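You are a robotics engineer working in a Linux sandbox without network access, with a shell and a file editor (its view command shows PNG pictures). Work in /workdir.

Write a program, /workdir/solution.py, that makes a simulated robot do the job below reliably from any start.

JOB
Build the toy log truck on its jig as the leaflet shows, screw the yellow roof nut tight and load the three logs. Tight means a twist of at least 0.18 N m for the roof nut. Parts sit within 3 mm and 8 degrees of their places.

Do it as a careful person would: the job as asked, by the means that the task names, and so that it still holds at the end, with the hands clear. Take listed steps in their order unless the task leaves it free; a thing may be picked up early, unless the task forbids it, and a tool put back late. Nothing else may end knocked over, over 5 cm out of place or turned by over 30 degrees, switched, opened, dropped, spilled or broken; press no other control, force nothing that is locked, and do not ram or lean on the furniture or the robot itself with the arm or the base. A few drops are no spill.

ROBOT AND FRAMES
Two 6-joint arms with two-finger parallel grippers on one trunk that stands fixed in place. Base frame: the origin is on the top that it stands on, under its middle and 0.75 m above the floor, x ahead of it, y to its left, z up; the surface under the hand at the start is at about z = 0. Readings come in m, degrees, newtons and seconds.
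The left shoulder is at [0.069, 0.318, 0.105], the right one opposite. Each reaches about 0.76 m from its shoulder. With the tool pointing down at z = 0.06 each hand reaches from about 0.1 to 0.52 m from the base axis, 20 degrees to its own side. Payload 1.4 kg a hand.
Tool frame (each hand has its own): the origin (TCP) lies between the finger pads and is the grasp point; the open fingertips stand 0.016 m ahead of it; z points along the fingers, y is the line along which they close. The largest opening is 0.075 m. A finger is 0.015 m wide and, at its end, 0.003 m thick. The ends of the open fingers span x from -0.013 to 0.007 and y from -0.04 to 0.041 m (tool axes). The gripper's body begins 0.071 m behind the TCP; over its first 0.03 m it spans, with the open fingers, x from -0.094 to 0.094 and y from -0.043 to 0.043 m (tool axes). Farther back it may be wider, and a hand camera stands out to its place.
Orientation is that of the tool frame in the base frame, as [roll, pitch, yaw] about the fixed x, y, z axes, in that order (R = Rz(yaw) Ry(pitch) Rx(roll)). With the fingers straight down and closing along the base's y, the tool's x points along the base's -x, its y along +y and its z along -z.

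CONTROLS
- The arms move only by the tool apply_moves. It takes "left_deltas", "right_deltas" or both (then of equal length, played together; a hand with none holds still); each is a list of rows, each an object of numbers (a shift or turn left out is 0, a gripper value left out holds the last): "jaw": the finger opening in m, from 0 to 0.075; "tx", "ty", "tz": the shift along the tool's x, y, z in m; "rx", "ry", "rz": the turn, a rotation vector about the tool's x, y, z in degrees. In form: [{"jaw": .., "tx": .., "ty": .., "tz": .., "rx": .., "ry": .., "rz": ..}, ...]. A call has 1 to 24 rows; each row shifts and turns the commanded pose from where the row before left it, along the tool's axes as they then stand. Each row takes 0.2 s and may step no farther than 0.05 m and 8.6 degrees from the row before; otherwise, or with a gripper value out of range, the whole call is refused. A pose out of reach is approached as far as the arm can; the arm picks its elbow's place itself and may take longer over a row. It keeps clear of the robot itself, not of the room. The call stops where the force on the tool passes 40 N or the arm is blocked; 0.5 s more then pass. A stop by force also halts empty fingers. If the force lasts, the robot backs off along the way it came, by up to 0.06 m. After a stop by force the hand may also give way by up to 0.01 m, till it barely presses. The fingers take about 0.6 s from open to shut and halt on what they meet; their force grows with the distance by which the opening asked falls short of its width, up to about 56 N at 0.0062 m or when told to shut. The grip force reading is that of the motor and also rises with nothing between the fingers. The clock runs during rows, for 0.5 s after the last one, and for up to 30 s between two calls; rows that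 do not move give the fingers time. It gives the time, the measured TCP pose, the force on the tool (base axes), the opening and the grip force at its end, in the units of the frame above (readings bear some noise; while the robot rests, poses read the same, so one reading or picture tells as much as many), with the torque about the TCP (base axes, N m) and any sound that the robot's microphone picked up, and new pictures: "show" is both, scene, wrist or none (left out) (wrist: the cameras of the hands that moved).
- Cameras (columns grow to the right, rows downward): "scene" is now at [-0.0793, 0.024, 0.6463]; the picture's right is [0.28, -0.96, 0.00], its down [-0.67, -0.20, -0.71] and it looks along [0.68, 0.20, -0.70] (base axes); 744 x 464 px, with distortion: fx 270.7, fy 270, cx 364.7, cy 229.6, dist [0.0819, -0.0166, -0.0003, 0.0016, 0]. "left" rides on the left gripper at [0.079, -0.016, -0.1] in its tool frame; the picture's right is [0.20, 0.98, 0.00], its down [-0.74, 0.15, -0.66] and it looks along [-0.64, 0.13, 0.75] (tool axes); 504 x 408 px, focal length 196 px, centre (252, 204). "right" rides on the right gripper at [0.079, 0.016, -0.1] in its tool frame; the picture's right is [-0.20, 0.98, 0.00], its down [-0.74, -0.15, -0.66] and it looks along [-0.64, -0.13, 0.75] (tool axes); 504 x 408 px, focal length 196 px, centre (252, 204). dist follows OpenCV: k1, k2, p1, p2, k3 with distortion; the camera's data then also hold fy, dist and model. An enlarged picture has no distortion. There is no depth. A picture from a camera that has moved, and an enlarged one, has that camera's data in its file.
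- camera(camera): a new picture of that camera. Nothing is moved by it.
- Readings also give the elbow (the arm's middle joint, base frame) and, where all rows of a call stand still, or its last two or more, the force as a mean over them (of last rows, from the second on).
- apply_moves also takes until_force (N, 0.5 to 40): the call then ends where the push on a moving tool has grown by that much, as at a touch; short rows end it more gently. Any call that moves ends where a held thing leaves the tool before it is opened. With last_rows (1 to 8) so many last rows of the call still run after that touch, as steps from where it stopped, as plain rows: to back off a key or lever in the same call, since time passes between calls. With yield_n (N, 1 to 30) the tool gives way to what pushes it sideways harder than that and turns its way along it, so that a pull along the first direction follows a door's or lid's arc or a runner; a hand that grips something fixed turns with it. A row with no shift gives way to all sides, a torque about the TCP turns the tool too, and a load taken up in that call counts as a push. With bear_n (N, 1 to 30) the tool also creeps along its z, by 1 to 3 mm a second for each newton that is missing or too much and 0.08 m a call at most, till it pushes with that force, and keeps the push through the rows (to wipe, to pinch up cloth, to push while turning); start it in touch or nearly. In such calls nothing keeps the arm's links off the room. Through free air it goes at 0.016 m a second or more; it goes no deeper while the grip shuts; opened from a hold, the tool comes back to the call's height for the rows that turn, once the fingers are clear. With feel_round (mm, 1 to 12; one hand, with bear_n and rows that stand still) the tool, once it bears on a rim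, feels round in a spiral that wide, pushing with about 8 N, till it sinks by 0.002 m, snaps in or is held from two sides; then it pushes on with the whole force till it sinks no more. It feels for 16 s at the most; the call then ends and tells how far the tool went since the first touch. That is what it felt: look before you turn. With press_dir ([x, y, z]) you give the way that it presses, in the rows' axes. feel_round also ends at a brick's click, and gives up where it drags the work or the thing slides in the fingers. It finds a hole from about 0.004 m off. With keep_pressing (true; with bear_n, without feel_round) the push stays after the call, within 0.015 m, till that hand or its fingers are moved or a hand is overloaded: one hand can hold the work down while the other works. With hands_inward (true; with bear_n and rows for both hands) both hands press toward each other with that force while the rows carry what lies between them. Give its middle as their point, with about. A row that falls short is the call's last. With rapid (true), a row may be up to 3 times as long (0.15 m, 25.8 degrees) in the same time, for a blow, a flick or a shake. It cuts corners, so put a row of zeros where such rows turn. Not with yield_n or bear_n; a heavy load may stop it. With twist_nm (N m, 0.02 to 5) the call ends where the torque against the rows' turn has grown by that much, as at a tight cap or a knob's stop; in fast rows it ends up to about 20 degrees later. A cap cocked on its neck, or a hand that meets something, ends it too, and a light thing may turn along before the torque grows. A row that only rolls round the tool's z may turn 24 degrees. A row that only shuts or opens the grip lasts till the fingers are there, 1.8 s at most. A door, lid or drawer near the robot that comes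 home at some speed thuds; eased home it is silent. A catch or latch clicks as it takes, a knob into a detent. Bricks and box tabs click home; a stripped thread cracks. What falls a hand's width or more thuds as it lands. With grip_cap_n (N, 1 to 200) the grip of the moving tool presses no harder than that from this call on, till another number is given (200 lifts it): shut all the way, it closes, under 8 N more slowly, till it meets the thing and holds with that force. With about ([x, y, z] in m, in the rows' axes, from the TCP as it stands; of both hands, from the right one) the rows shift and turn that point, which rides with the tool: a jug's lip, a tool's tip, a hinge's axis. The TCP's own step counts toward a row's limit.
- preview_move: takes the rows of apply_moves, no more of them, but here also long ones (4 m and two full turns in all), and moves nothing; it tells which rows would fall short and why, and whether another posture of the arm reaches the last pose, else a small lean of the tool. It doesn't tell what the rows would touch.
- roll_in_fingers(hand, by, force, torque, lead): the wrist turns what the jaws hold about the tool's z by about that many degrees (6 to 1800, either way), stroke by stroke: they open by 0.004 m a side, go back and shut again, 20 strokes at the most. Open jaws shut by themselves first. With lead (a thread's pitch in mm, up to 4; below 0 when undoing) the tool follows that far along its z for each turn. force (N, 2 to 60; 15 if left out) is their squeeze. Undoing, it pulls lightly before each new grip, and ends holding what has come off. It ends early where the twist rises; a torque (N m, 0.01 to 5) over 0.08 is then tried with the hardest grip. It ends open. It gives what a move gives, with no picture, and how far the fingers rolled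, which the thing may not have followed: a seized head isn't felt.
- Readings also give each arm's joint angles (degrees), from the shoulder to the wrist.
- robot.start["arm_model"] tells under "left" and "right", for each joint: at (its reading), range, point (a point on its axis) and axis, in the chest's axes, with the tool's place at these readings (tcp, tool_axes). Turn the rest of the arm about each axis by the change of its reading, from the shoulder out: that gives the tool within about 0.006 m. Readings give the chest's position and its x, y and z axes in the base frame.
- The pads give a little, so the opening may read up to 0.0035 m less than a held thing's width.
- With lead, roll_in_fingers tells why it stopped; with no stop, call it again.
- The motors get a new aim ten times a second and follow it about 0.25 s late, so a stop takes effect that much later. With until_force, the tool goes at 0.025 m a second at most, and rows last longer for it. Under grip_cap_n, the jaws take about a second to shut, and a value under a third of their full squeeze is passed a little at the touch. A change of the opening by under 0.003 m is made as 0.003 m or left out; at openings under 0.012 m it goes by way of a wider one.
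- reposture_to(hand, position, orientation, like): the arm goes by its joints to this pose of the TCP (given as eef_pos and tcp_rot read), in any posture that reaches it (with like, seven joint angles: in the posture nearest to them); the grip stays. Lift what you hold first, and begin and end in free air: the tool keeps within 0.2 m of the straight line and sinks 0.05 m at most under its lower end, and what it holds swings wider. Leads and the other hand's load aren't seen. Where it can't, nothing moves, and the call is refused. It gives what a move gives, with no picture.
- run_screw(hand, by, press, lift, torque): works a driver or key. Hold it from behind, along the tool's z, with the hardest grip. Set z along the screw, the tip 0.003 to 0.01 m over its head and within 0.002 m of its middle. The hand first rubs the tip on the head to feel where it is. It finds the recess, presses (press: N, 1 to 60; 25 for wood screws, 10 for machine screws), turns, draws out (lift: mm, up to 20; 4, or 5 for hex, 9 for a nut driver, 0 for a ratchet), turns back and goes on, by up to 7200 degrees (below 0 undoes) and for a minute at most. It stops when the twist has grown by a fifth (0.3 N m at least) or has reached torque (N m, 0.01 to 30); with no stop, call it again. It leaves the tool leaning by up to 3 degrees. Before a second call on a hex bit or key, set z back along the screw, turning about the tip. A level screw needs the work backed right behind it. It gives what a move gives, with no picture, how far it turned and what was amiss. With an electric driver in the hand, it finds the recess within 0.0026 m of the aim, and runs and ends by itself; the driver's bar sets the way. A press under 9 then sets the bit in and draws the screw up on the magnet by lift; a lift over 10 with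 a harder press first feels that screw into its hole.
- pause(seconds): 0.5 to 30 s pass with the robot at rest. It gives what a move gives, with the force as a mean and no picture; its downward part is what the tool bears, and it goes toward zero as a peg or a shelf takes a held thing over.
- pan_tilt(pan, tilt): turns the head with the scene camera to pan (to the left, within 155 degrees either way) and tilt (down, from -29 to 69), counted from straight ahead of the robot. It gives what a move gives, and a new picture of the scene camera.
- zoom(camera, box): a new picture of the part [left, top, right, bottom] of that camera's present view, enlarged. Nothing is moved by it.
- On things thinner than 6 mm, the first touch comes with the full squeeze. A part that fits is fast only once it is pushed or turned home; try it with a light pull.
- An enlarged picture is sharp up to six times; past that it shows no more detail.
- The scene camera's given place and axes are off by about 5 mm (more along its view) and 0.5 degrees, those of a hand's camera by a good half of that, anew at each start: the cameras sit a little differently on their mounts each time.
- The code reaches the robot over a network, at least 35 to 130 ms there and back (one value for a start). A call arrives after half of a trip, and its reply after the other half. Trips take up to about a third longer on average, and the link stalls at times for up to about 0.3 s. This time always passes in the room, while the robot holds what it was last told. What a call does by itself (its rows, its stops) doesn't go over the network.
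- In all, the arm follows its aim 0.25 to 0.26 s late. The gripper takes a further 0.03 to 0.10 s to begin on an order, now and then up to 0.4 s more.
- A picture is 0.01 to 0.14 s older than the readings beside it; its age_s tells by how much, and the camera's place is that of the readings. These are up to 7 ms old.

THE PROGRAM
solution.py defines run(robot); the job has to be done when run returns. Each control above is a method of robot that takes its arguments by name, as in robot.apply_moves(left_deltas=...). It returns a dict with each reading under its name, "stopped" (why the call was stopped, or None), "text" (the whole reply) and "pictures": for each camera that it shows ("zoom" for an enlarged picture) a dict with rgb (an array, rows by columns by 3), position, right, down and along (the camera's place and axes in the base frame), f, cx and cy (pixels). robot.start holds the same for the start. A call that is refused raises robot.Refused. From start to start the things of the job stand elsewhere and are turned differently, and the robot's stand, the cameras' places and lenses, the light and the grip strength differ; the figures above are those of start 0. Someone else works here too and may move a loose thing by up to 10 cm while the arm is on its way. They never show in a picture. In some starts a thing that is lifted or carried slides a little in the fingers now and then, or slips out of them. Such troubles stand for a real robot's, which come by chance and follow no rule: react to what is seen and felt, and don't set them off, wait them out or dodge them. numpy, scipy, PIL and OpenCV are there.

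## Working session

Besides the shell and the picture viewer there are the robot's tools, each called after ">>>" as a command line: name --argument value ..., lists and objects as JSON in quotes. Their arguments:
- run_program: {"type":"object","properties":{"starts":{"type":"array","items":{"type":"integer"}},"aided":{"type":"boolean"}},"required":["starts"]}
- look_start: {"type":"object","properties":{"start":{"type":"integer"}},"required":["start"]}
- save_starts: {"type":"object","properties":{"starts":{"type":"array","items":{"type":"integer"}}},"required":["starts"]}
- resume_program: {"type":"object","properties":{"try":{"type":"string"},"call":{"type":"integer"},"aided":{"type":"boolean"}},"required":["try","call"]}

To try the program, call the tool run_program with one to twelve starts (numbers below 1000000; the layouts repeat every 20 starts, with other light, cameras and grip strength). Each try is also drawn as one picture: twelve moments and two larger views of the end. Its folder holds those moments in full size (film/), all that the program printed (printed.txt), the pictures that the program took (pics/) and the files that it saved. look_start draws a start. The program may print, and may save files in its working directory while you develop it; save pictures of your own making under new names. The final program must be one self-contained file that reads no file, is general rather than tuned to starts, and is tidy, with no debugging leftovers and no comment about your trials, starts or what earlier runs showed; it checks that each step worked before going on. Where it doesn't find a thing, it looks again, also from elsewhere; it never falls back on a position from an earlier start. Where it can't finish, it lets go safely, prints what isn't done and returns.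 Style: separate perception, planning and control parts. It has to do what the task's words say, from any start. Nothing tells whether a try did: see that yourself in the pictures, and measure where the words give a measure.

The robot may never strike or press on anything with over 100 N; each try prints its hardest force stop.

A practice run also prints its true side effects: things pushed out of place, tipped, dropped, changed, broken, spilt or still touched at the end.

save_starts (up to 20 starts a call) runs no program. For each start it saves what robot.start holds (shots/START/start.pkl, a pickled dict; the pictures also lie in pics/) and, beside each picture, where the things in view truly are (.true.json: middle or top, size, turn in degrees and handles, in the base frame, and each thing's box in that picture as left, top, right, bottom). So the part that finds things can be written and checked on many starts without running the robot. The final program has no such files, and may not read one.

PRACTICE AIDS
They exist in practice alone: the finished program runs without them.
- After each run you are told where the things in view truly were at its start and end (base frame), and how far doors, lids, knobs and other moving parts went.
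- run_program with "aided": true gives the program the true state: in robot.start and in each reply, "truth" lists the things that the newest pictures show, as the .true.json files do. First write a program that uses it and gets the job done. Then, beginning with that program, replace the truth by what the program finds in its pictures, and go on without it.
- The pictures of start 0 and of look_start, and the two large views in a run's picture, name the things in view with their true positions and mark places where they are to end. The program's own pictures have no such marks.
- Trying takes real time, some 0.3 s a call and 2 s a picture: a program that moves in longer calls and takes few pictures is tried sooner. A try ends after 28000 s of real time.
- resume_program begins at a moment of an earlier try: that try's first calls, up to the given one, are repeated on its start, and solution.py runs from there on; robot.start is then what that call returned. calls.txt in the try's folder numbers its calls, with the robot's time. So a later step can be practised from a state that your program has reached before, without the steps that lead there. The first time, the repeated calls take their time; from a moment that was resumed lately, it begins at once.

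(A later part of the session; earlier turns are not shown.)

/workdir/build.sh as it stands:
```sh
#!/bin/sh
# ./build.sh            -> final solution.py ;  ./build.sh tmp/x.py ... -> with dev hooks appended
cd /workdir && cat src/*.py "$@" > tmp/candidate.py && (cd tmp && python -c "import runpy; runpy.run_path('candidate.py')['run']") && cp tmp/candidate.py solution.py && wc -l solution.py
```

>>> run_program --starts '[152,153]' --aided true

```text
start 152: the program ran to its end; ended at 49 s after 31 calls; force stops 0; side effects: none; picture: runs/043_start152/film.png
truly, at the start (base frame, m): wheel set middle [0.262, 0.529, 0.035], turned -90.0 degrees; wheel set middle [0.262, 0.614, 0.035], turned -90.0 degrees; wheel set middle [0.262, 0.699, 0.035], turned -90.0 degrees; truck deck middle [0.377, 0.631, 0.019], turned -90.0 degrees; truck cab middle [0.425, 0.346, 0.043], turned -44.0 degrees; truck hood middle [0.45, 0.432, 0.025], turned 171.0 degrees; cab roof middle [0.462, 0.623, 0.019], turned 169.0 degrees; exhaust stack middle [0.549, 0.243, 0.008], turned 90.0 degrees; load stake middle [0.247, 0.08, 0.039], turned -90.0 degrees; load stake middle [0.297, 0.08, 0.039], turned -90.0 degrees; load stake middle [0.347, 0.08, 0.039], turned -90.0 degrees; load stake middle [0.397, 0.08, 0.039], turned -90.0 degrees; toy log middle [0.267, -0.032, 0.02], turned -148.0 degrees; toy log middle [0.337, -0.032, 0.02], turned -147.0 degrees; toy log middle [0.407, -0.032, 0.02], turned -144.0 degrees; roof nut middle [0.244, 0.36, 0.022], turned -108.0 degrees
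truly, at the end (base frame, m): truck deck middle [0.377, 0.631, 0.019], turned -90.0 degrees; truck cab middle [0.425, 0.346, 0.043], turned -44.0 degrees; truck hood middle [0.45, 0.432, 0.025], turned 171.0 degrees; cab roof middle [0.462, 0.623, 0.019], turned 169.0 degrees; exhaust stack middle [0.549, 0.243, 0.008], turned 90.0 degrees; load stake middle [0.247, 0.08, 0.039], turned -90.0 degrees; load stake middle [0.297, 0.08, 0.039], turned -90.0 degrees; load stake middle [0.347, 0.08, 0.039], turned -90.0 degrees; load stake middle [0.397, 0.08, 0.039], turned -90.0 degrees; toy log middle [0.267, -0.032, 0.02], turned -148.0 degrees; toy log middle [0.337, -0.032, 0.02], turned -147.0 degrees; toy log middle [0.407, -0.032, 0.02], turned -144.0 degrees; roof nut middle [0.244, 0.36, 0.022], turned -108.0 degrees; truck chassis middle [0.342, 0.332, 0.08], turned -90.0 degrees; log truck jig board middle [0.352, 0.33, 0.019], turned -90.0 degrees; log truck leaflet middle [0.637, 0.53, 0.133], turned -90.0 degrees
{} [[348.0, 78.0, 39.0], [292.0, 78.0, 39.0], [400.0, 78.0, 39.0], [243.0, 78.0, 39.0]]
cpu 29s wall 63s calls 31 pics 22

start 153: the program ran to its end; ended at 52 s after 31 calls; force stops 0; side effects: none; picture: runs/043_start153/film.png
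truly, at the start (base frame, m): wheel set middle [0.262, 0.529, 0.035], turned -90.0 degrees; wheel set middle [0.262, 0.614, 0.035], turned -90.0 degrees; wheel set middle [0.262, 0.699, 0.035], turned -90.0 degrees; truck deck middle [0.377, 0.631, 0.019], turned -90.0 degrees; truck cab middle [0.474, 0.433, 0.043], turned -56.0 degrees; truck hood middle [0.464, 0.557, 0.025], turned -151.0 degrees; cab roof middle [0.472, 0.732, 0.019], turned -90.0 degrees; exhaust stack middle [0.523, 0.069, 0.033], turned 126.0 degrees; load stake middle [0.247, 0.08, 0.039], turned -90.0 degrees; load stake middle [0.297, 0.08, 0.039], turned -90.0 degrees; load stake middle [0.347, 0.08, 0.039], turned -90.0 degrees; load stake middle [0.397, 0.08, 0.039], turned -90.0 degrees; toy log middle [0.267, -0.032, 0.02], turned -155.0 degrees; toy log middle [0.337, -0.032, 0.02], turned -155.0 degrees; toy log middle [0.407, -0.032, 0.02], turned -153.0 degrees; roof nut middle [0.16, 0.217, 0.011], turned 82.0 degrees
truly, at the end (base frame, m): truck deck middle [0.377, 0.631, 0.019], turned -90.0 degrees; truck cab middle [0.474, 0.433, 0.043], turned -56.0 degrees; truck hood middle [0.464, 0.557, 0.025], turned -151.0 degrees; cab roof middle [0.472, 0.732, 0.019], turned -90.0 degrees; exhaust stack middle [0.523, 0.069, 0.033], turned 126.0 degrees; load stake middle [0.247, 0.08, 0.039], turned -90.0 degrees; load stake middle [0.297, 0.08, 0.039], turned -90.0 degrees; load stake middle [0.347, 0.08, 0.039], turned -90.0 degrees; load stake middle [0.397, 0.08, 0.039], turned -90.0 degrees; toy log middle [0.267, -0.032, 0.02], turned -155.0 degrees; toy log middle [0.337, -0.032, 0.02], turned -155.0 degrees; toy log middle [0.407, -0.032, 0.02], turned -153.0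 degrees; roof nut middle [0.16, 0.217, 0.011], turned 82.0 degrees; truck chassis middle [0.342, 0.332, 0.08], turned -90.0 degrees; log truck jig board middle [0.352, 0.33, 0.019], turned -90.0 degrees; log truck leaflet middle [0.637, 0.53, 0.133], turned -90.0 degrees
{} [[345.0, 75.0, 39.0], [246.0, 75.0, 39.0], [404.0, 75.0, 39.0], [296.0, 75.0, 39.0]]
cpu 30s wall 66s calls 31 pics 22
```

```bash
cd /workdir && python - <<'E'
import glob,re,numpy as np
rows=[]
for f in sorted(glob.glob('runs/04[12]*/log.txt')):
    tag='';first=None;ev=[]
    for l in open(f):
        if '=====' in l: tag=l.split('===== ')[1].split(' cpu')[0]; ev=[]
        if not tag.startswith('stake'): continue
        if 'JUMP' in l: ev.append(round(float(re.search(r'JUMP \[(-?[\d.]+)',l)[1])))
        if 'taken' in l: rows.append((f.split('/')[1][9:],ev.copy(),np.abs(eval(l.split('taken ')[1])[:3]).max()))
print(len(rows),'takes; with jumps:',[(r[0],r[1],float(r[2])) for r in rows if r[1]]); print('worst in-hand offset mm',max(r[2] for r in rows))
E
```

```text
96 takes; with jumps: [('120', [-6], 1.5), ('122', [-3], 0.9), ('122', [-4], 0.7), ('123', [0], 0.8), ('125', [1], 2.6), ('125', [0, 0], 1.1), ('125', [-1, -1], 0.9), ('125', [0, 1], 2.5), ('129', [-6], 1.0), ('133', [-6], 0.4), ('137', [-6], 2.4), ('138', [-6], 2.2), ('144', [-3], 0.8), ('144', [-6], 1.4), ('145', [-6], 2.3), ('148', [-4], 0.9), ('148', [-6], 1.1), ('150', [-6], 2.2), ('155', [-6], 0.3), ('157', [-6], 0.6)]
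worst in-hand offset mm 2.6
```

```bash
cd /workdir && python tmp/unused.py; rm -rf backup/src_044; cp -r src backup/src_044; ./build.sh && cp solution.py backup/solution_044.py && md5sum solution.py && grep -n -E 'open\(|pickle|truth|hook|TODO|#.*(start [0-9]|trial|earlier)' solution.py; grep -n 'print(' solution.py; tail -16 solution.py
```

```text
def run
longest 124 0
2529 solution.py
cf41b3aaf4d241737e3376e37d3ad0e1  solution.py
2467:                print(f"{seat.name}: {mishap}")
2472:                    print(f"{seat.name}: {second}")
2524:            print(f"Stopped: {trouble}")
2527:        print(f"Not done: {', '.join(undone)}.")
2529:        print("The truck is built, its roof nut is tight and the logs are loaded.")
            self.put_on_mat(thing, self.planner.setting_down(thing, self.grasp))
        self.back_off(LIFT)


def run(robot):
    builder, steps = Builder(robot), leaflet_steps()
    for action in (lambda: builder.build(steps), builder.withdraw):
        try:
            action()
        except Exception as trouble:
            print(f"Stopped: {trouble}")
    undone = [seat.name for seat in steps if seat not in builder.seated or seat in builder.askew]
    if undone:
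        print(f"Not done: {', '.join(undone)}.")
    else:
        print("The truck is built, its roof nut is tight and the logs are loaded.")
```

>>> run_program --starts '[200,201,202,203,204,205,206,207,208,209]'

```text
start 200: the program ran to its end; ended at 978 s after 892 calls; force stops 0; side effects: none; picture: runs/044_start200/film.png
truly, at the start (base frame, m): wheel set middle [0.262, 0.529, 0.035], turned -90.0 degrees; wheel set middle [0.262, 0.614, 0.035], turned -90.0 degrees; wheel set middle [0.262, 0.699, 0.035], turned -90.0 degrees; truck deck middle [0.377, 0.631, 0.019], turned -90.0 degrees; truck cab middle [0.482, 0.623, 0.043], turned 61.0 degrees; truck hood middle [0.449, 0.395, 0.025], turned 136.0 degrees; cab roof middle [0.472, 0.732, 0.019], turned -90.0 degrees; exhaust stack middle [0.44, 0.154, 0.033], turned -134.0 degrees; load stake middle [0.247, 0.08, 0.039], turned -90.0 degrees; load stake middle [0.297, 0.08, 0.039], turned -90.0 degrees; load stake middle [0.347, 0.08, 0.039], turned -90.0 degrees; load stake middle [0.397, 0.08, 0.039], turned -90.0 degrees; toy log middle [0.267, -0.032, 0.02], turned -148.0 degrees; toy log middle [0.337, -0.032, 0.02], turned -148.0 degrees; toy log middle [0.407, -0.032, 0.02], turned -147.0 degrees; truck chassis middle [0.342, 0.332, 0.08], turned -90.0 degrees
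truly, at the end (base frame, m): wheel set middle [0.347, 0.425, 0.036], turned -92.0 degrees; wheel set middle [0.345, 0.365, 0.036], turned -92.0 degrees; wheel set middle [0.341, 0.24, 0.036], turned 88.0 degrees; truck deck middle [0.343, 0.331, 0.051], turned -92.0 degrees; truck cab middle [0.341, 0.29, 0.091], turned -2.0 degrees; truck hood middle [0.339, 0.233, 0.073], turned -92.0 degrees; cab roof middle [0.341, 0.289, 0.118], turned 178.0 degrees; exhaust stack middle [0.339, 0.241, 0.097], turned 161.0 degrees; load stake middle [0.368, 0.351, 0.074], turned -1.0 degrees; load stake middle [0.32, 0.353, 0.074], turned -53.0 degrees; load stake middle [0.37, 0.435, 0.074], turned -23.0 degrees; load stake middle [0.323, 0.437, 0.074], turned -24.0 degrees; toy log middle [0.335, 0.394, 0.068], turned -2.0 degrees; toy log middle [0.345, 0.393, 0.083], turned 178.0 degrees; roof nut middle [0.342, 0.29, 0.137], turned -129.0 degrees; truck chassis middle [0.343, 0.332, 0.08], turned -92.0 degrees
The truck is built, its roof nut is tight and the logs are loaded.

start 201: the program ran to its end; ended at 1020 s after 977 calls; force stops 0; side effects: none; picture: runs/044_start201/film.png
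truly, at the start (base frame, m): wheel set middle [0.262, 0.529, 0.035], turned -90.0 degrees; wheel set middle [0.262, 0.614, 0.035], turned -90.0 degrees; wheel set middle [0.262, 0.699, 0.035], turned -90.0 degrees; truck deck middle [0.37, 0.661, 0.019], turned 87.0 degrees; truck cab middle [0.441, 0.37, 0.043], turned -1.0 degrees; truck hood middle [0.486, 0.44, 0.025], turned -5.0 degrees; cab roof middle [0.492, 0.645, 0.019], turned -11.0 degrees; exhaust stack middle [0.462, 0.129, 0.033], turned 177.0 degrees; load stake middle [0.247, 0.08, 0.039], turned -90.0 degrees; load stake middle [0.297, 0.08, 0.039], turned -90.0 degrees; load stake middle [0.347, 0.08, 0.039], turned -90.0 degrees; load stake middle [0.397, 0.08, 0.039], turned -90.0 degrees; toy log middle [0.267, -0.032, 0.02], turned -151.0 degrees; toy log middle [0.337, -0.032, 0.02], turned -150.0 degrees; toy log middle [0.407, -0.032, 0.02], turned -148.0 degrees; roof nut middle [0.271, 0.184, 0.022], turned -90.0 degrees
truly, at the end (base frame, m): wheel set middle [0.345, 0.425, 0.036], turned -93.0 degrees; wheel set middle [0.343, 0.365, 0.036], turned -92.0 degrees; wheel set middle [0.34, 0.24, 0.036], turned 88.0 degrees; truck deck middle [0.342, 0.331, 0.051], turned -92.0 degrees; truck cab middle [0.341, 0.29, 0.091], turned -92.0 degrees; truck hood middle [0.339, 0.232, 0.073], turned -91.0 degrees; cab roof middle [0.341, 0.29, 0.118], turned -92.0 degrees; exhaust stack middle [0.339, 0.24, 0.097], turned 122.0 degrees; load stake middle [0.367, 0.351, 0.074], turned 0.0 degrees; load stake middle [0.319, 0.353, 0.074], turned -36.0 degrees; load stake middle [0.37, 0.435, 0.074], turned -36.0 degrees; load stake middle [0.322, 0.437, 0.074], turned -15.0 degrees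; toy log middle [0.334, 0.394, 0.068], turned -2.0 degrees; toy log middle [0.344, 0.394, 0.082], turned 178.0 degrees; roof nut middle [0.342, 0.29, 0.137], turned -27.0 degrees; truck chassis middle [0.343, 0.332, 0.08], turned -92.0 degrees
The truck is built, its roof nut is tight and the logs are loaded.

start 202: the program ran to its end; ended at 1011 s after 881 calls; force stops 0; side effects: none; picture: runs/044_start202/film.png
truly, at the start (base frame, m): wheel set middle [0.262, 0.529, 0.035], turned -90.0 degrees; wheel set middle [0.262, 0.614, 0.035], turned -90.0 degrees; wheel set middle [0.262, 0.699, 0.035], turned -90.0 degrees; truck deck middle [0.377, 0.631, 0.019], turned -90.0 degrees; truck cab middle [0.472, 0.54, 0.043], turned -90.0 degrees; truck hood middle [0.426, 0.449, 0.025], turned 170.0 degrees; cab roof middle [0.472, 0.655, 0.019], turned 75.0 degrees; exhaust stack middle [0.437, 0.137, 0.033], turned -175.0 degrees; load stake middle [0.247, 0.08, 0.039], turned -90.0 degrees; load stake middle [0.297, 0.08, 0.039], turned -90.0 degrees; load stake middle [0.347, 0.08, 0.039], turned -90.0 degrees; load stake middle [0.397, 0.08, 0.039], turned -90.0 degrees; toy log middle [0.267, -0.032, 0.02], turned -153.0 degrees; toy log middle [0.337, -0.032, 0.02], turned -153.0 degrees; toy log middle [0.407, -0.032, 0.02], turned -151.0 degrees; roof nut middle [0.164, 0.11, 0.016], turned -157.0 degrees
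truly, at the end (base frame, m): wheel set middle [0.346, 0.425, 0.036], turned -92.0 degrees; wheel set middle [0.344, 0.365, 0.036], turned -92.0 degrees; wheel set middle [0.34, 0.24, 0.036], turned 88.0 degrees; truck deck middle [0.343, 0.331, 0.051], turned -92.0 degrees; truck cab middle [0.341, 0.29, 0.091], turned -93.0 degrees; truck hood middle [0.339, 0.233, 0.073], turned -91.0 degrees; cab roof middle [0.341, 0.289, 0.118], turned -3.0 degrees; exhaust stack middle [0.339, 0.24, 0.097], turned 127.0 degrees; load stake middle [0.368, 0.351, 0.074], turned -39.0 degrees; load stake middle [0.322, 0.353, 0.074], turned -53.0 degrees; load stake middle [0.371, 0.435, 0.074], turned -23.0 degrees; load stake middle [0.325, 0.437, 0.074], turned -35.0 degrees; toy log middle [0.336, 0.394, 0.068], turned -2.0 degrees; toy log middle [0.346, 0.393, 0.083], turned 3.0 degrees; roof nut middle [0.342, 0.29, 0.137], turned -28.0 degrees; truck chassis middle [0.343, 0.332, 0.08], turned -92.0 degrees
The truck is built, its roof nut is tight and the logs are loaded.

start 203: the program ran to its end; ended at 1054 s after 970 calls; force stops 0; side effects: none; picture: runs/044_start203/film.png
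truly, at the start (base frame, m): wheel set middle [0.262, 0.529, 0.035], turned -90.0 degrees; wheel set middle [0.262, 0.614, 0.035], turned -90.0 degrees; wheel set middle [0.262, 0.699, 0.035], turned -90.0 degrees; truck deck middle [0.377, 0.631, 0.019], turned -90.0 degrees; truck cab middle [0.422, 0.456, 0.043], turned -102.0 degrees; truck hood middle [0.476, 0.378, 0.025], turned 12.0 degrees; cab roof middle [0.472, 0.732, 0.019], turned -90.0 degrees; exhaust stack middle [0.458, 0.208, 0.033], turned -110.0 degrees; load stake middle [0.247, 0.08, 0.039], turned -90.0 degrees; load stake middle [0.297, 0.08, 0.039], turned -90.0 degrees; load stake middle [0.347, 0.08, 0.039], turned -90.0 degrees; load stake middle [0.397, 0.08, 0.039], turned -90.0 degrees; toy log middle [0.267, -0.032, 0.02], turned -150.0 degrees; toy log middle [0.337, -0.032, 0.02], turned -149.0 degrees; toy log middle [0.407, -0.032, 0.02], turned -147.0 degrees; roof nut middle [0.163, 0.07, 0.016], turned -40.0 degrees
truly, at the end (base frame, m): wheel set middle [0.344, 0.425, 0.036], turned -92.0 degrees; wheel set middle [0.343, 0.365, 0.036], turned -92.0 degrees; wheel set middle [0.34, 0.24, 0.036], turned 88.0 degrees; truck deck middle [0.342, 0.331, 0.051], turned -92.0 degrees; truck cab middle [0.341, 0.29, 0.091], turned 177.0 degrees; truck hood middle [0.339, 0.232, 0.073], turned -89.0 degrees; cab roof middle [0.341, 0.29, 0.118], turned 177.0 degrees; exhaust stack middle [0.339, 0.24, 0.097], turned -169.0 degrees; load stake middle [0.367, 0.352, 0.074], turned -43.0 degrees; load stake middle [0.32, 0.353, 0.074], turned -40.0 degrees; load stake middle [0.369, 0.435, 0.074], turned -32.0 degrees; load stake middle [0.322, 0.437, 0.074], turned -32.0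 degrees; toy log middle [0.334, 0.395, 0.068], turned -2.0 degrees; toy log middle [0.344, 0.395, 0.083], turned 179.0 degrees; roof nut middle [0.342, 0.29, 0.137], turned 91.0 degrees; truck chassis middle [0.343, 0.332, 0.08], turned -92.0 degrees
The truck is built, its roof nut is tight and the logs are loaded.

start 204: the program ran to its end; ended at 1075 s after 998 calls; force stops 0; side effects: none; picture: runs/044_start204/film.png
truly, at the start (base frame, m): wheel set middle [0.262, 0.529, 0.035], turned -90.0 degrees; wheel set middle [0.262, 0.614, 0.035], turned -90.0 degrees; wheel set middle [0.262, 0.699, 0.035], turned -90.0 degrees; truck deck middle [0.377, 0.631, 0.019], turned -90.0 degrees; truck cab middle [0.423, 0.441, 0.043], turned -114.0 degrees; truck hood middle [0.472, 0.631, 0.025], turned -90.0 degrees; cab roof middle [0.486, 0.716, 0.019], turned 95.0 degrees; exhaust stack middle [0.453, -0.052, 0.033], turned 109.0 degrees; load stake middle [0.247, 0.08, 0.039], turned -90.0 degrees; load stake middle [0.297, 0.08, 0.039], turned -90.0 degrees; load stake middle [0.347, 0.08, 0.039], turned -90.0 degrees; load stake middle [0.397, 0.08, 0.039], turned -90.0 degrees; toy log middle [0.267, -0.032, 0.02], turned -152.0 degrees; toy log middle [0.337, -0.032, 0.02], turned -151.0 degrees; toy log middle [0.407, -0.032, 0.02], turned -150.0 degrees; roof nut middle [0.236, 0.3, 0.022], turned 167.0 degrees
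truly, at the end (base frame, m): wheel set middle [0.346, 0.425, 0.036], turned -92.0 degrees; wheel set middle [0.345, 0.365, 0.036], turned -92.0 degrees; wheel set middle [0.341, 0.24, 0.036], turned 88.0 degrees; truck deck middle [0.343, 0.331, 0.051], turned -92.0 degrees; truck cab middle [0.341, 0.29, 0.091], turned -93.0 degrees; truck hood middle [0.34, 0.232, 0.073], turned -92.0 degrees; cab roof middle [0.341, 0.29, 0.118], turned 87.0 degrees; exhaust stack middle [0.34, 0.24, 0.097], turned 147.0 degrees; load stake middle [0.367, 0.351, 0.074], turned -51.0 degrees; load stake middle [0.321, 0.353, 0.074], turned -52.0 degrees; load stake middle [0.371, 0.435, 0.074], turned -36.0 degrees; load stake middle [0.324, 0.437, 0.074], turned -25.0 degrees; toy log middle [0.336, 0.394, 0.068], turned 178.0 degrees; toy log middle [0.346, 0.395, 0.083], turned -15.0 degrees; roof nut middle [0.342, 0.29, 0.137], turned 99.0 degrees; truck chassis middle [0.343, 0.332, 0.08], turned -92.0 degrees
The truck is built, its roof nut is tight and the logs are loaded.

start 205: the program ran to its end; ended at 1045 s after 921 calls; force stops 0; side effects: none; picture: runs/044_start205/film.png
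truly, at the start (base frame, m): wheel set middle [0.262, 0.529, 0.035], turned -90.0 degrees; wheel set middle [0.262, 0.614, 0.035], turned -90.0 degrees; wheel set middle [0.262, 0.699, 0.035], turned -90.0 degrees; truck deck middle [0.377, 0.631, 0.019], turned -90.0 degrees; truck cab middle [0.493, 0.369, 0.043], turned 12.0 degrees; truck hood middle [0.491, 0.614, 0.025], turned 81.0 degrees; cab roof middle [0.472, 0.732, 0.019], turned -90.0 degrees; exhaust stack middle [0.514, 0.281, 0.033], turned 117.0 degrees; load stake middle [0.247, 0.08, 0.039], turned -90.0 degrees; load stake middle [0.297, 0.08, 0.039], turned -90.0 degrees; load stake middle [0.347, 0.08, 0.039], turned -90.0 degrees; load stake middle [0.397, 0.08, 0.039], turned -90.0 degrees; toy log middle [0.267, -0.032, 0.02], turned -157.0 degrees; toy log middle [0.337, -0.032, 0.02], turned -157.0 degrees; toy log middle [0.407, -0.032, 0.02], turned -156.0 degrees; roof nut middle [0.279, 0.451, 0.022], turned 78.0 degrees
truly, at the end (base frame, m): wheel set middle [0.347, 0.425, 0.036], turned -92.0 degrees; wheel set middle [0.345, 0.365, 0.036], turned -92.0 degrees; wheel set middle [0.339, 0.24, 0.036], turned 88.0 degrees; truck deck middle [0.343, 0.331, 0.051], turned -92.0 degrees; truck cab middle [0.341, 0.29, 0.091], turned -3.0 degrees; truck hood middle [0.34, 0.233, 0.073], turned -92.0 degrees; cab roof middle [0.341, 0.29, 0.118], turned 177.0 degrees; exhaust stack middle [0.34, 0.241, 0.097], turned 131.0 degrees; load stake middle [0.367, 0.351, 0.074], turned -7.0 degrees; load stake middle [0.321, 0.353, 0.074], turned -53.0 degrees; load stake middle [0.371, 0.435, 0.074], turned -27.0 degrees; load stake middle [0.323, 0.437, 0.074], turned -23.0 degrees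; toy log middle [0.335, 0.396, 0.068], turned -2.0 degrees; toy log middle [0.345, 0.395, 0.083], turned -5.0 degrees; roof nut middle [0.342, 0.29, 0.137], turned -50.0 degrees; truck chassis middle [0.343, 0.332, 0.08], turned -92.0 degrees
The truck is built, its roof nut is tight and the logs are loaded.

start 206: the program ran to its end; ended at 1082 s after 1011 calls; force stops 0; side effects: none; picture: runs/044_start206/film.png
truly, at the start (base frame, m): wheel set middle [0.262, 0.529, 0.035], turned -90.0 degrees; wheel set middle [0.262, 0.614, 0.035], turned -90.0 degrees; wheel set middle [0.262, 0.699, 0.035], turned -90.0 degrees; truck deck middle [0.377, 0.631, 0.019], turned -90.0 degrees; truck cab middle [0.46, 0.345, 0.043], turned -111.0 degrees; truck hood middle [0.472, 0.631, 0.025], turned -90.0 degrees; cab roof middle [0.472, 0.732, 0.019], turned -90.0 degrees; exhaust stack middle [0.448, -0.049, 0.033], turned 25.0 degrees; load stake middle [0.247, 0.08, 0.039], turned -90.0 degrees; load stake middle [0.297, 0.08, 0.039], turned -90.0 degrees; load stake middle [0.347, 0.08, 0.039], turned -90.0 degrees; load stake middle [0.397, 0.08, 0.039], turned -90.0 degrees; toy log middle [0.267, -0.032, 0.02], turned -160.0 degrees; toy log middle [0.337, -0.032, 0.02], turned -160.0 degrees; toy log middle [0.407, -0.032, 0.02], turned -159.0 degrees; roof nut middle [0.19, -0.028, 0.022], turned 110.0 degrees
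truly, at the end (base frame, m): wheel set middle [0.346, 0.425, 0.036], turned -92.0 degrees; wheel set middle [0.343, 0.365, 0.036], turned -92.0 degrees; wheel set middle [0.34, 0.24, 0.036], turned 88.0 degrees; truck deck middle [0.342, 0.331, 0.051], turned -92.0 degrees; truck cab middle [0.341, 0.29, 0.091], turned -92.0 degrees; truck hood middle [0.339, 0.232, 0.073], turned -91.0 degrees; cab roof middle [0.341, 0.291, 0.118], turned 178.0 degrees; exhaust stack middle [0.339, 0.24, 0.097], turned -155.0 degrees; load stake middle [0.367, 0.351, 0.074], turned -12.0 degrees; load stake middle [0.319, 0.353, 0.074], turned 3.0 degrees; load stake middle [0.369, 0.435, 0.074], turned -23.0 degrees; load stake middle [0.322, 0.436, 0.074], turned -33.0 degrees; toy log middle [0.334, 0.394, 0.068], turned -2.0 degrees; toy log middle [0.344, 0.395, 0.083], turned -180.0 degrees; roof nut middle [0.342, 0.29, 0.137], turned 134.0 degrees; truck chassis middle [0.343, 0.332, 0.08], turned -92.0 degrees
cab: the cab lies otherwise than it seemed
The truck is built, its roof nut is tight and the logs are loaded.

start 207: the program ran to its end; ended at 1156 s after 1006 calls; force stops 0; side effects: none; picture: runs/044_start207/film.png
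truly, at the start (base frame, m): wheel set middle [0.262, 0.529, 0.035], turned -90.0 degrees; wheel set middle [0.262, 0.614, 0.035], turned -90.0 degrees; wheel set middle [0.262, 0.699, 0.035], turned -90.0 degrees; truck deck middle [0.377, 0.631, 0.019], turned -90.0 degrees; truck cab middle [0.449, 0.315, 0.043], turned -159.0 degrees; truck hood middle [0.456, 0.652, 0.025], turned -22.0 degrees; cab roof middle [0.492, 0.75, 0.019], turned 10.0 degrees; exhaust stack middle [0.444, -0.023, 0.033], turned -21.0 degrees; load stake middle [0.247, 0.08, 0.039], turned -90.0 degrees; load stake middle [0.297, 0.08, 0.039], turned -90.0 degrees; load stake middle [0.347, 0.08, 0.039], turned -90.0 degrees; load stake middle [0.397, 0.08, 0.039], turned -90.0 degrees; toy log middle [0.267, -0.032, 0.02], turned -153.0 degrees; toy log middle [0.337, -0.032, 0.02], turned -153.0 degrees; toy log middle [0.407, -0.032, 0.02], turned -151.0 degrees; roof nut middle [0.156, 0.166, 0.014], turned -99.0 degrees
truly, at the end (base frame, m): wheel set middle [0.343, 0.426, 0.036], turned -90.0 degrees; wheel set middle [0.341, 0.366, 0.036], turned -91.0 degrees; wheel set middle [0.341, 0.241, 0.036], turned 89.0 degrees; truck deck middle [0.341, 0.332, 0.051], turned -90.0 degrees; truck cab middle [0.341, 0.291, 0.091], turned -91.0 degrees; truck hood middle [0.341, 0.233, 0.073], turned -91.0 degrees; cab roof middle [0.341, 0.291, 0.118], turned -1.0 degrees; exhaust stack middle [0.341, 0.241, 0.097], turned 23.0 degrees; load stake middle [0.364, 0.353, 0.074], turned -47.0 degrees; load stake middle [0.318, 0.353, 0.074], turned 6.0 degrees; load stake middle [0.365, 0.437, 0.074], turned -27.0 degrees; load stake middle [0.319, 0.437, 0.074], turned -21.0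 degrees; toy log middle [0.332, 0.396, 0.068], turned 0.0 degrees; toy log middle [0.341, 0.395, 0.083], turned 0.0 degrees; roof nut middle [0.341, 0.291, 0.137], turned -32.0 degrees; truck chassis middle [0.342, 0.333, 0.08], turned -90.0 degrees
cab: the arm was stopped (stopped in row 3 (left hand): the held thing left the tool; the commanded pose is now the measured one)
cab: the cab slid in the fingers
The truck is built, its roof nut is tight and the logs are loaded.

start 208: the program ran to its end; ended at 1187 s after 1030 calls; force stops 0; side effects: none; picture: runs/044_start208/film.png
truly, at the start (base frame, m): wheel set middle [0.262, 0.529, 0.035], turned -90.0 degrees; wheel set middle [0.262, 0.614, 0.035], turned -90.0 degrees; wheel set middle [0.262, 0.699, 0.035], turned -90.0 degrees; truck deck middle [0.381, 0.714, 0.019], turned 97.0 degrees; truck cab middle [0.427, 0.503, 0.043], turned 157.0 degrees; truck hood middle [0.472, 0.631, 0.025], turned -90.0 degrees; cab roof middle [0.472, 0.732, 0.019], turned -90.0 degrees; exhaust stack middle [0.485, 0.053, 0.033], turned 94.0 degrees; load stake middle [0.247, 0.08, 0.039], turned -90.0 degrees; load stake middle [0.297, 0.08, 0.039], turned -90.0 degrees; load stake middle [0.347, 0.08, 0.039], turned -90.0 degrees; load stake middle [0.397, 0.08, 0.039], turned -90.0 degrees; toy log middle [0.267, -0.032, 0.02], turned -146.0 degrees; toy log middle [0.337, -0.032, 0.02], turned -146.0 degrees; toy log middle [0.407, -0.032, 0.02], turned -144.0 degrees; roof nut middle [0.217, 0.367, 0.022], turned -109.0 degrees
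truly, at the end (base frame, m): wheel set middle [0.348, 0.425, 0.036], turned -92.0 degrees; wheel set middle [0.345, 0.365, 0.036], turned -92.0 degrees; wheel set middle [0.341, 0.24, 0.036], turned 88.0 degrees; truck deck middle [0.343, 0.331, 0.051], turned -92.0 degrees; truck cab middle [0.342, 0.29, 0.091], turned -2.0 degrees; truck hood middle [0.34, 0.232, 0.073], turned -91.0 degrees; cab roof middle [0.342, 0.29, 0.118], turned 178.0 degrees; exhaust stack middle [0.34, 0.24, 0.097], turned -99.0 degrees; load stake middle [0.367, 0.352, 0.074], turned -45.0 degrees; load stake middle [0.321, 0.353, 0.074], turned -48.0 degrees; load stake middle [0.371, 0.435, 0.074], turned 28.0 degrees; load stake middle [0.324, 0.437, 0.074], turned 48.0 degrees; toy log middle [0.336, 0.393, 0.068], turned -2.0 degrees; toy log middle [0.346, 0.393, 0.083], turned 178.0 degrees; roof nut middle [0.342, 0.29, 0.137], turned 179.0 degrees; truck chassis middle [0.343, 0.332, 0.08], turned -92.0 degrees
The truck is built, its roof nut is tight and the logs are loaded.

start 209: the program ran to its end; ended at 1104 s after 974 calls; force stops 0; side effects: none; picture: runs/044_start209/film.png
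truly, at the start (base frame, m): wheel set middle [0.262, 0.529, 0.035], turned -90.0 degrees; wheel set middle [0.262, 0.614, 0.035], turned -90.0 degrees; wheel set middle [0.262, 0.699, 0.035], turned -90.0 degrees; truck deck middle [0.377, 0.631, 0.019], turned -90.0 degrees; truck cab middle [0.451, 0.337, 0.043], turned 78.0 degrees; truck hood middle [0.472, 0.631, 0.025], turned -90.0 degrees; cab roof middle [0.475, 0.748, 0.019], turned -172.0 degrees; exhaust stack middle [0.468, 0.273, 0.033], turned -108.0 degrees; load stake middle [0.247, 0.08, 0.039], turned -90.0 degrees; load stake middle [0.297, 0.08, 0.039], turned -90.0 degrees; load stake middle [0.347, 0.08, 0.039], turned -90.0 degrees; load stake middle [0.397, 0.08, 0.039], turned -90.0 degrees; toy log middle [0.267, -0.032, 0.02], turned -158.0 degrees; toy log middle [0.337, -0.032, 0.02], turned -158.0 degrees; toy log middle [0.407, -0.032, 0.02], turned -157.0 degrees; roof nut middle [0.222, 0.026, 0.022], turned 23.0 degrees
truly, at the end (base frame, m): wheel set middle [0.346, 0.425, 0.036], turned -92.0 degrees; wheel set middle [0.344, 0.365, 0.036], turned -92.0 degrees; wheel set middle [0.34, 0.24, 0.036], turned 88.0 degrees; truck deck middle [0.343, 0.331, 0.051], turned -92.0 degrees; truck cab middle [0.341, 0.29, 0.091], turned -3.0 degrees; truck hood middle [0.34, 0.233, 0.073], turned -91.0 degrees; cab roof middle [0.341, 0.29, 0.118], turned 177.0 degrees; exhaust stack middle [0.339, 0.24, 0.097], turned 135.0 degrees; load stake middle [0.367, 0.351, 0.074], turned -37.0 degrees; load stake middle [0.32, 0.352, 0.074], turned -46.0 degrees; load stake middle [0.369, 0.435, 0.074], turned -23.0 degrees; load stake middle [0.323, 0.437, 0.074], turned 31.0 degrees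; toy log middle [0.335, 0.395, 0.068], turned -2.0 degrees; toy log middle [0.344, 0.394, 0.083], turned -1.0 degrees; roof nut middle [0.342, 0.29, 0.137], turned 46.0 degrees; truck chassis middle [0.343, 0.332, 0.08], turned -92.0 degrees
The truck is built, its roof nut is tight and the logs are loaded.
```

```bash
cd /workdir; md5sum solution.py; wc -l solution.py; ls runs | tail -15; ls runs/044_start204 runs/044_start204/film
```

```text
cf41b3aaf4d241737e3376e37d3ad0e1  solution.py
2529 solution.py
042_start155
042_start157
042_start159
043_start152
043_start153
044_start200
044_start201
044_start202
044_start203
044_start204
044_start205
044_start206
044_start207
044_start208
044_start209
runs/044_start204:
calls.txt
film
film.png
pics
printed.txt
solution.py

runs/044_start204/film:
00_0s.png
01_51s.png
02_88s.png
03_126s.png
04_183s.png
05_269s.png
06_335s.png
07_466s.png
08_655s.png
09_812s.png
10_951s.png
11_1075s.png
```

View /workdir/runs/044_start204/film.png

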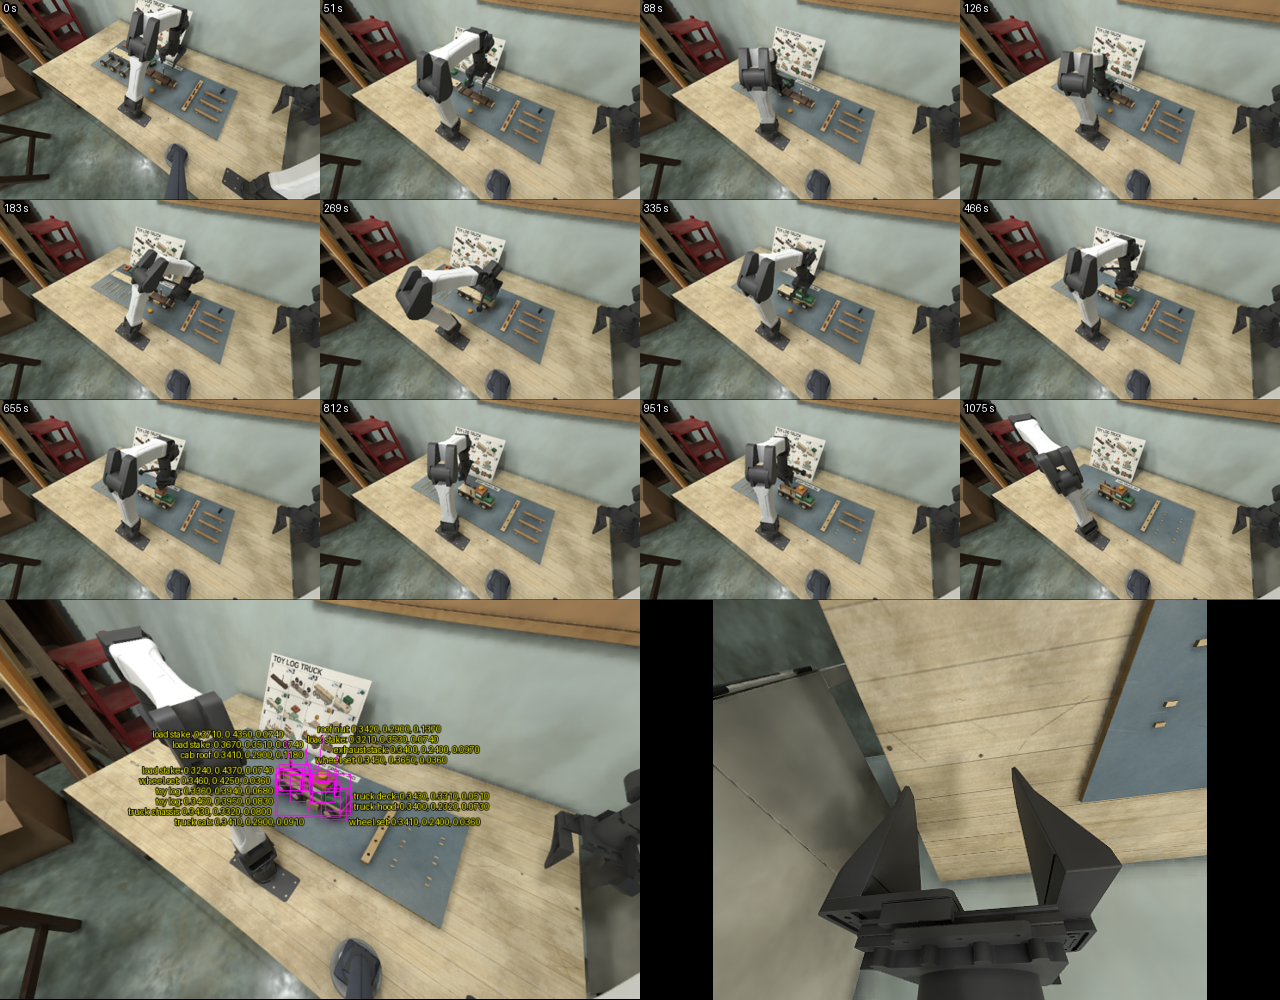

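```bash
cd /workdir; cat runs/044_start204/printed.txt; ls runs/044_start204/pics | tail -12; python3 -c "
from PIL import Image
print(Image.open('runs/044_start204/film.png').size, Image.open('runs/044_start204/film/11_1075s.png').size)"
```

```text
The truck is built, its roof nut is tight and the logs are loaded.
982_zoom.json
982_zoom.png
983_zoom.json
983_zoom.png
987_zoom.json
987_zoom.png
988_zoom.json
988_zoom.png
994_zoom.json
994_zoom.png
996_zoom.json
996_zoom.png
(1280, 1000) (640, 400)
```

```bash
cd /workdir; for s in 200 201 202 203 204 205 206 207 208 209; do echo $s $(ls runs/044_start$s/pics | grep png | sort -n | tail -6 | tr '\n' ' '); done; tail -25 runs/044_start204/calls.txt | cut -c1-200
```

```text
200 934_zoom.png 935_zoom.png 936_zoom.png 938_zoom.png 939_zoom.png 941_zoom.png
201 1021_zoom.png 1022_zoom.png 1023_zoom.png 1025_zoom.png 1026_zoom.png 1028_zoom.png
202 923_zoom.png 924_zoom.png 925_zoom.png 927_zoom.png 928_zoom.png 930_zoom.png
203 1015_zoom.png 1016_zoom.png 1017_zoom.png 1019_zoom.png 1020_zoom.png 1022_zoom.png
204 1043_zoom.png 1044_zoom.png 1045_zoom.png 1047_zoom.png 1048_zoom.png 1050_zoom.png
205 966_zoom.png 967_zoom.png 968_zoom.png 970_zoom.png 971_zoom.png 973_zoom.png
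206 1054_zoom.png 1055_zoom.png 1056_zoom.png 1058_zoom.png 1059_zoom.png 1062_zoom.png
207 1053_zoom.png 1054_zoom.png 1055_zoom.png 1057_zoom.png 1058_zoom.png 1060_zoom.png
208 1075_zoom.png 1076_zoom.png 1077_zoom.png 1079_zoom.png 1080_zoom.png 1082_zoom.png
209 1019_zoom.png 1020_zoom.png 1021_zoom.png 1023_zoom.png 1024_zoom.png 1026_zoom.png
974 1052.9 s zoom
975 1053.0 s zoom
976 1053.1 s zoom
977 1055.4 s apply_moves
978 1056.4 s apply_moves
979 1056.5 s zoom
980 1056.5 s zoom
981 1056.7 s zoom
982 1058.9 s apply_moves
983 1059.9 s apply_moves
984 1060.0 s zoom
985 1060.1 s zoom
986 1060.2 s zoom
987 1062.5 s apply_moves
988 1063.5 s apply_moves
989 1064.7 s apply_moves
990 1064.8 s zoom
991 1065.1 s zoom
992 1065.4 s zoom
993 1068.9 s apply_moves
994 1069.0 s zoom
995 1069.4 s zoom
996 1073.8 s apply_moves
997 1073.9 s zoom
998 1075.2 s apply_moves
```

```bash
cd /workdir; python3 -c "
from PIL import Image
import glob,os
fs=sorted(glob.glob('runs/044_start204/pics/*.png'),key=lambda p:int(os.path.basename(p).split('_')[0]))[-9:]
W=Image.new('RGB',(1500,1230))
for i,f in enumerate(fs):
    im=Image.open(f).convert('RGB'); print(f,im.size); im.thumbnail((500,410)); W.paste(im,((i%3)*500,(i//3)*410))
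W.save('tmp/m204.png')"
```

```text
runs/044_start204/pics/1037_zoom.png (504, 408)
runs/044_start204/pics/1038_zoom.png (504, 408)
runs/044_start204/pics/1039_zoom.png (744, 462)
runs/044_start204/pics/1043_zoom.png (504, 408)
runs/044_start204/pics/1044_zoom.png (504, 408)
runs/044_start204/pics/1045_zoom.png (744, 462)
runs/044_start204/pics/1047_zoom.png (504, 408)
runs/044_start204/pics/1048_zoom.png (504, 408)
runs/044_start204/pics/1050_zoom.png (744, 462)
```

View /workdir/tmp/m204.png

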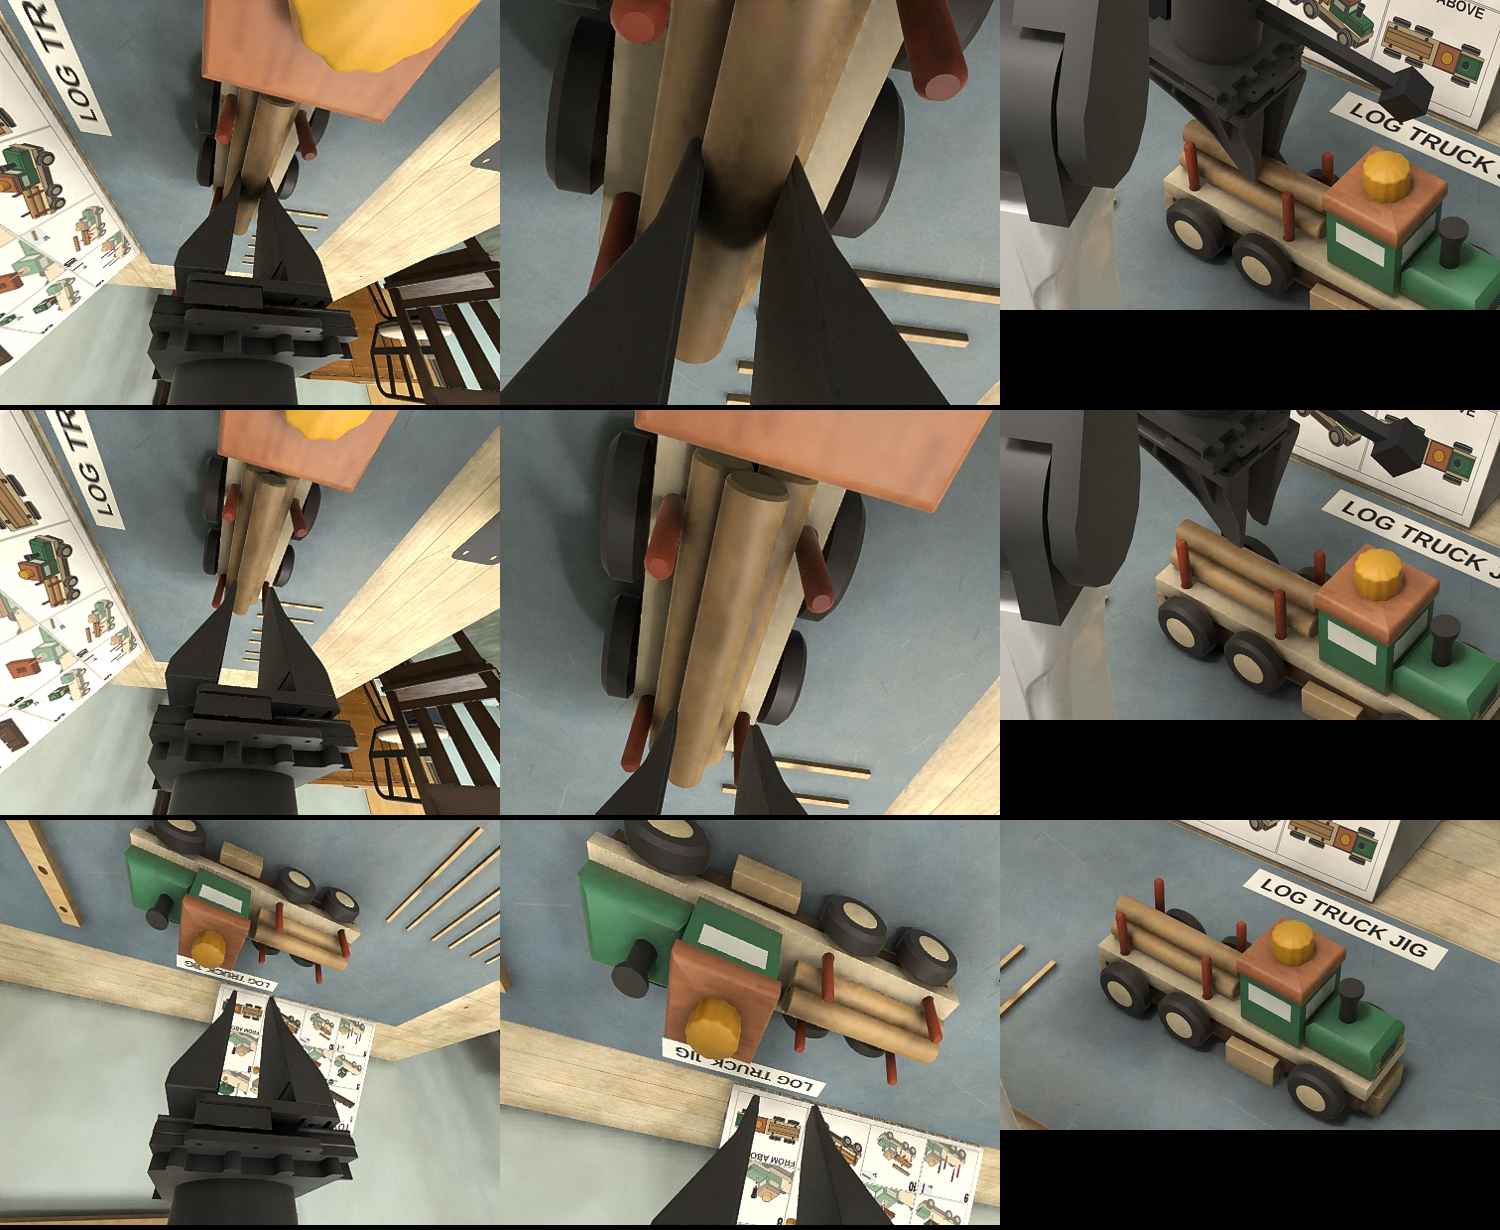

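```bash
cd /workdir; cat > tmp/endm.py <<'E'
import sys,glob,os
from PIL import Image, ImageDraw
dirs=sys.argv[2:]
n=len(dirs); cols=3; rows=(n+cols-1)//cols
W=Image.new('RGB',(cols*560,rows*348))
for i,d in enumerate(dirs):
    fs=sorted(glob.glob(d+'/pics/*.png'),key=lambda p:int(os.path.basename(p).split('_')[0]))
    im=Image.open(fs[-1]).convert('RGB'); im.thumbnail((560,348)); ImageDraw.Draw(im).text((5,5),d,fill=(255,255,0)); W.paste(im,((i%cols)*560,(i//cols)*348))
W.save(sys.argv[1])
E
python3 tmp/endm.py tmp/e044.png runs/044_start20?; for s in runs/044_start20?; do echo $s; cat $s/printed.txt; done
```

```text
runs/044_start200
The truck is built, its roof nut is tight and the logs are loaded.
runs/044_start201
The truck is built, its roof nut is tight and the logs are loaded.
runs/044_start202
The truck is built, its roof nut is tight and the logs are loaded.
runs/044_start203
The truck is built, its roof nut is tight and the logs are loaded.
runs/044_start204
The truck is built, its roof nut is tight and the logs are loaded.
runs/044_start205
The truck is built, its roof nut is tight and the logs are loaded.
runs/044_start206
cab: the cab lies otherwise than it seemed
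The truck is built, its roof nut is tight and the logs are loaded.
runs/044_start207
cab: the arm was stopped (stopped in row 3 (left hand): the held thing left the tool; the commanded pose is now the measured one)
cab: the cab slid in the fingers
The truck is built, its roof nut is tight and the logs are loaded.
runs/044_start208
The truck is built, its roof nut is tight and the logs are loaded.
runs/044_start209
The truck is built, its roof nut is tight and the logs are loaded.
```

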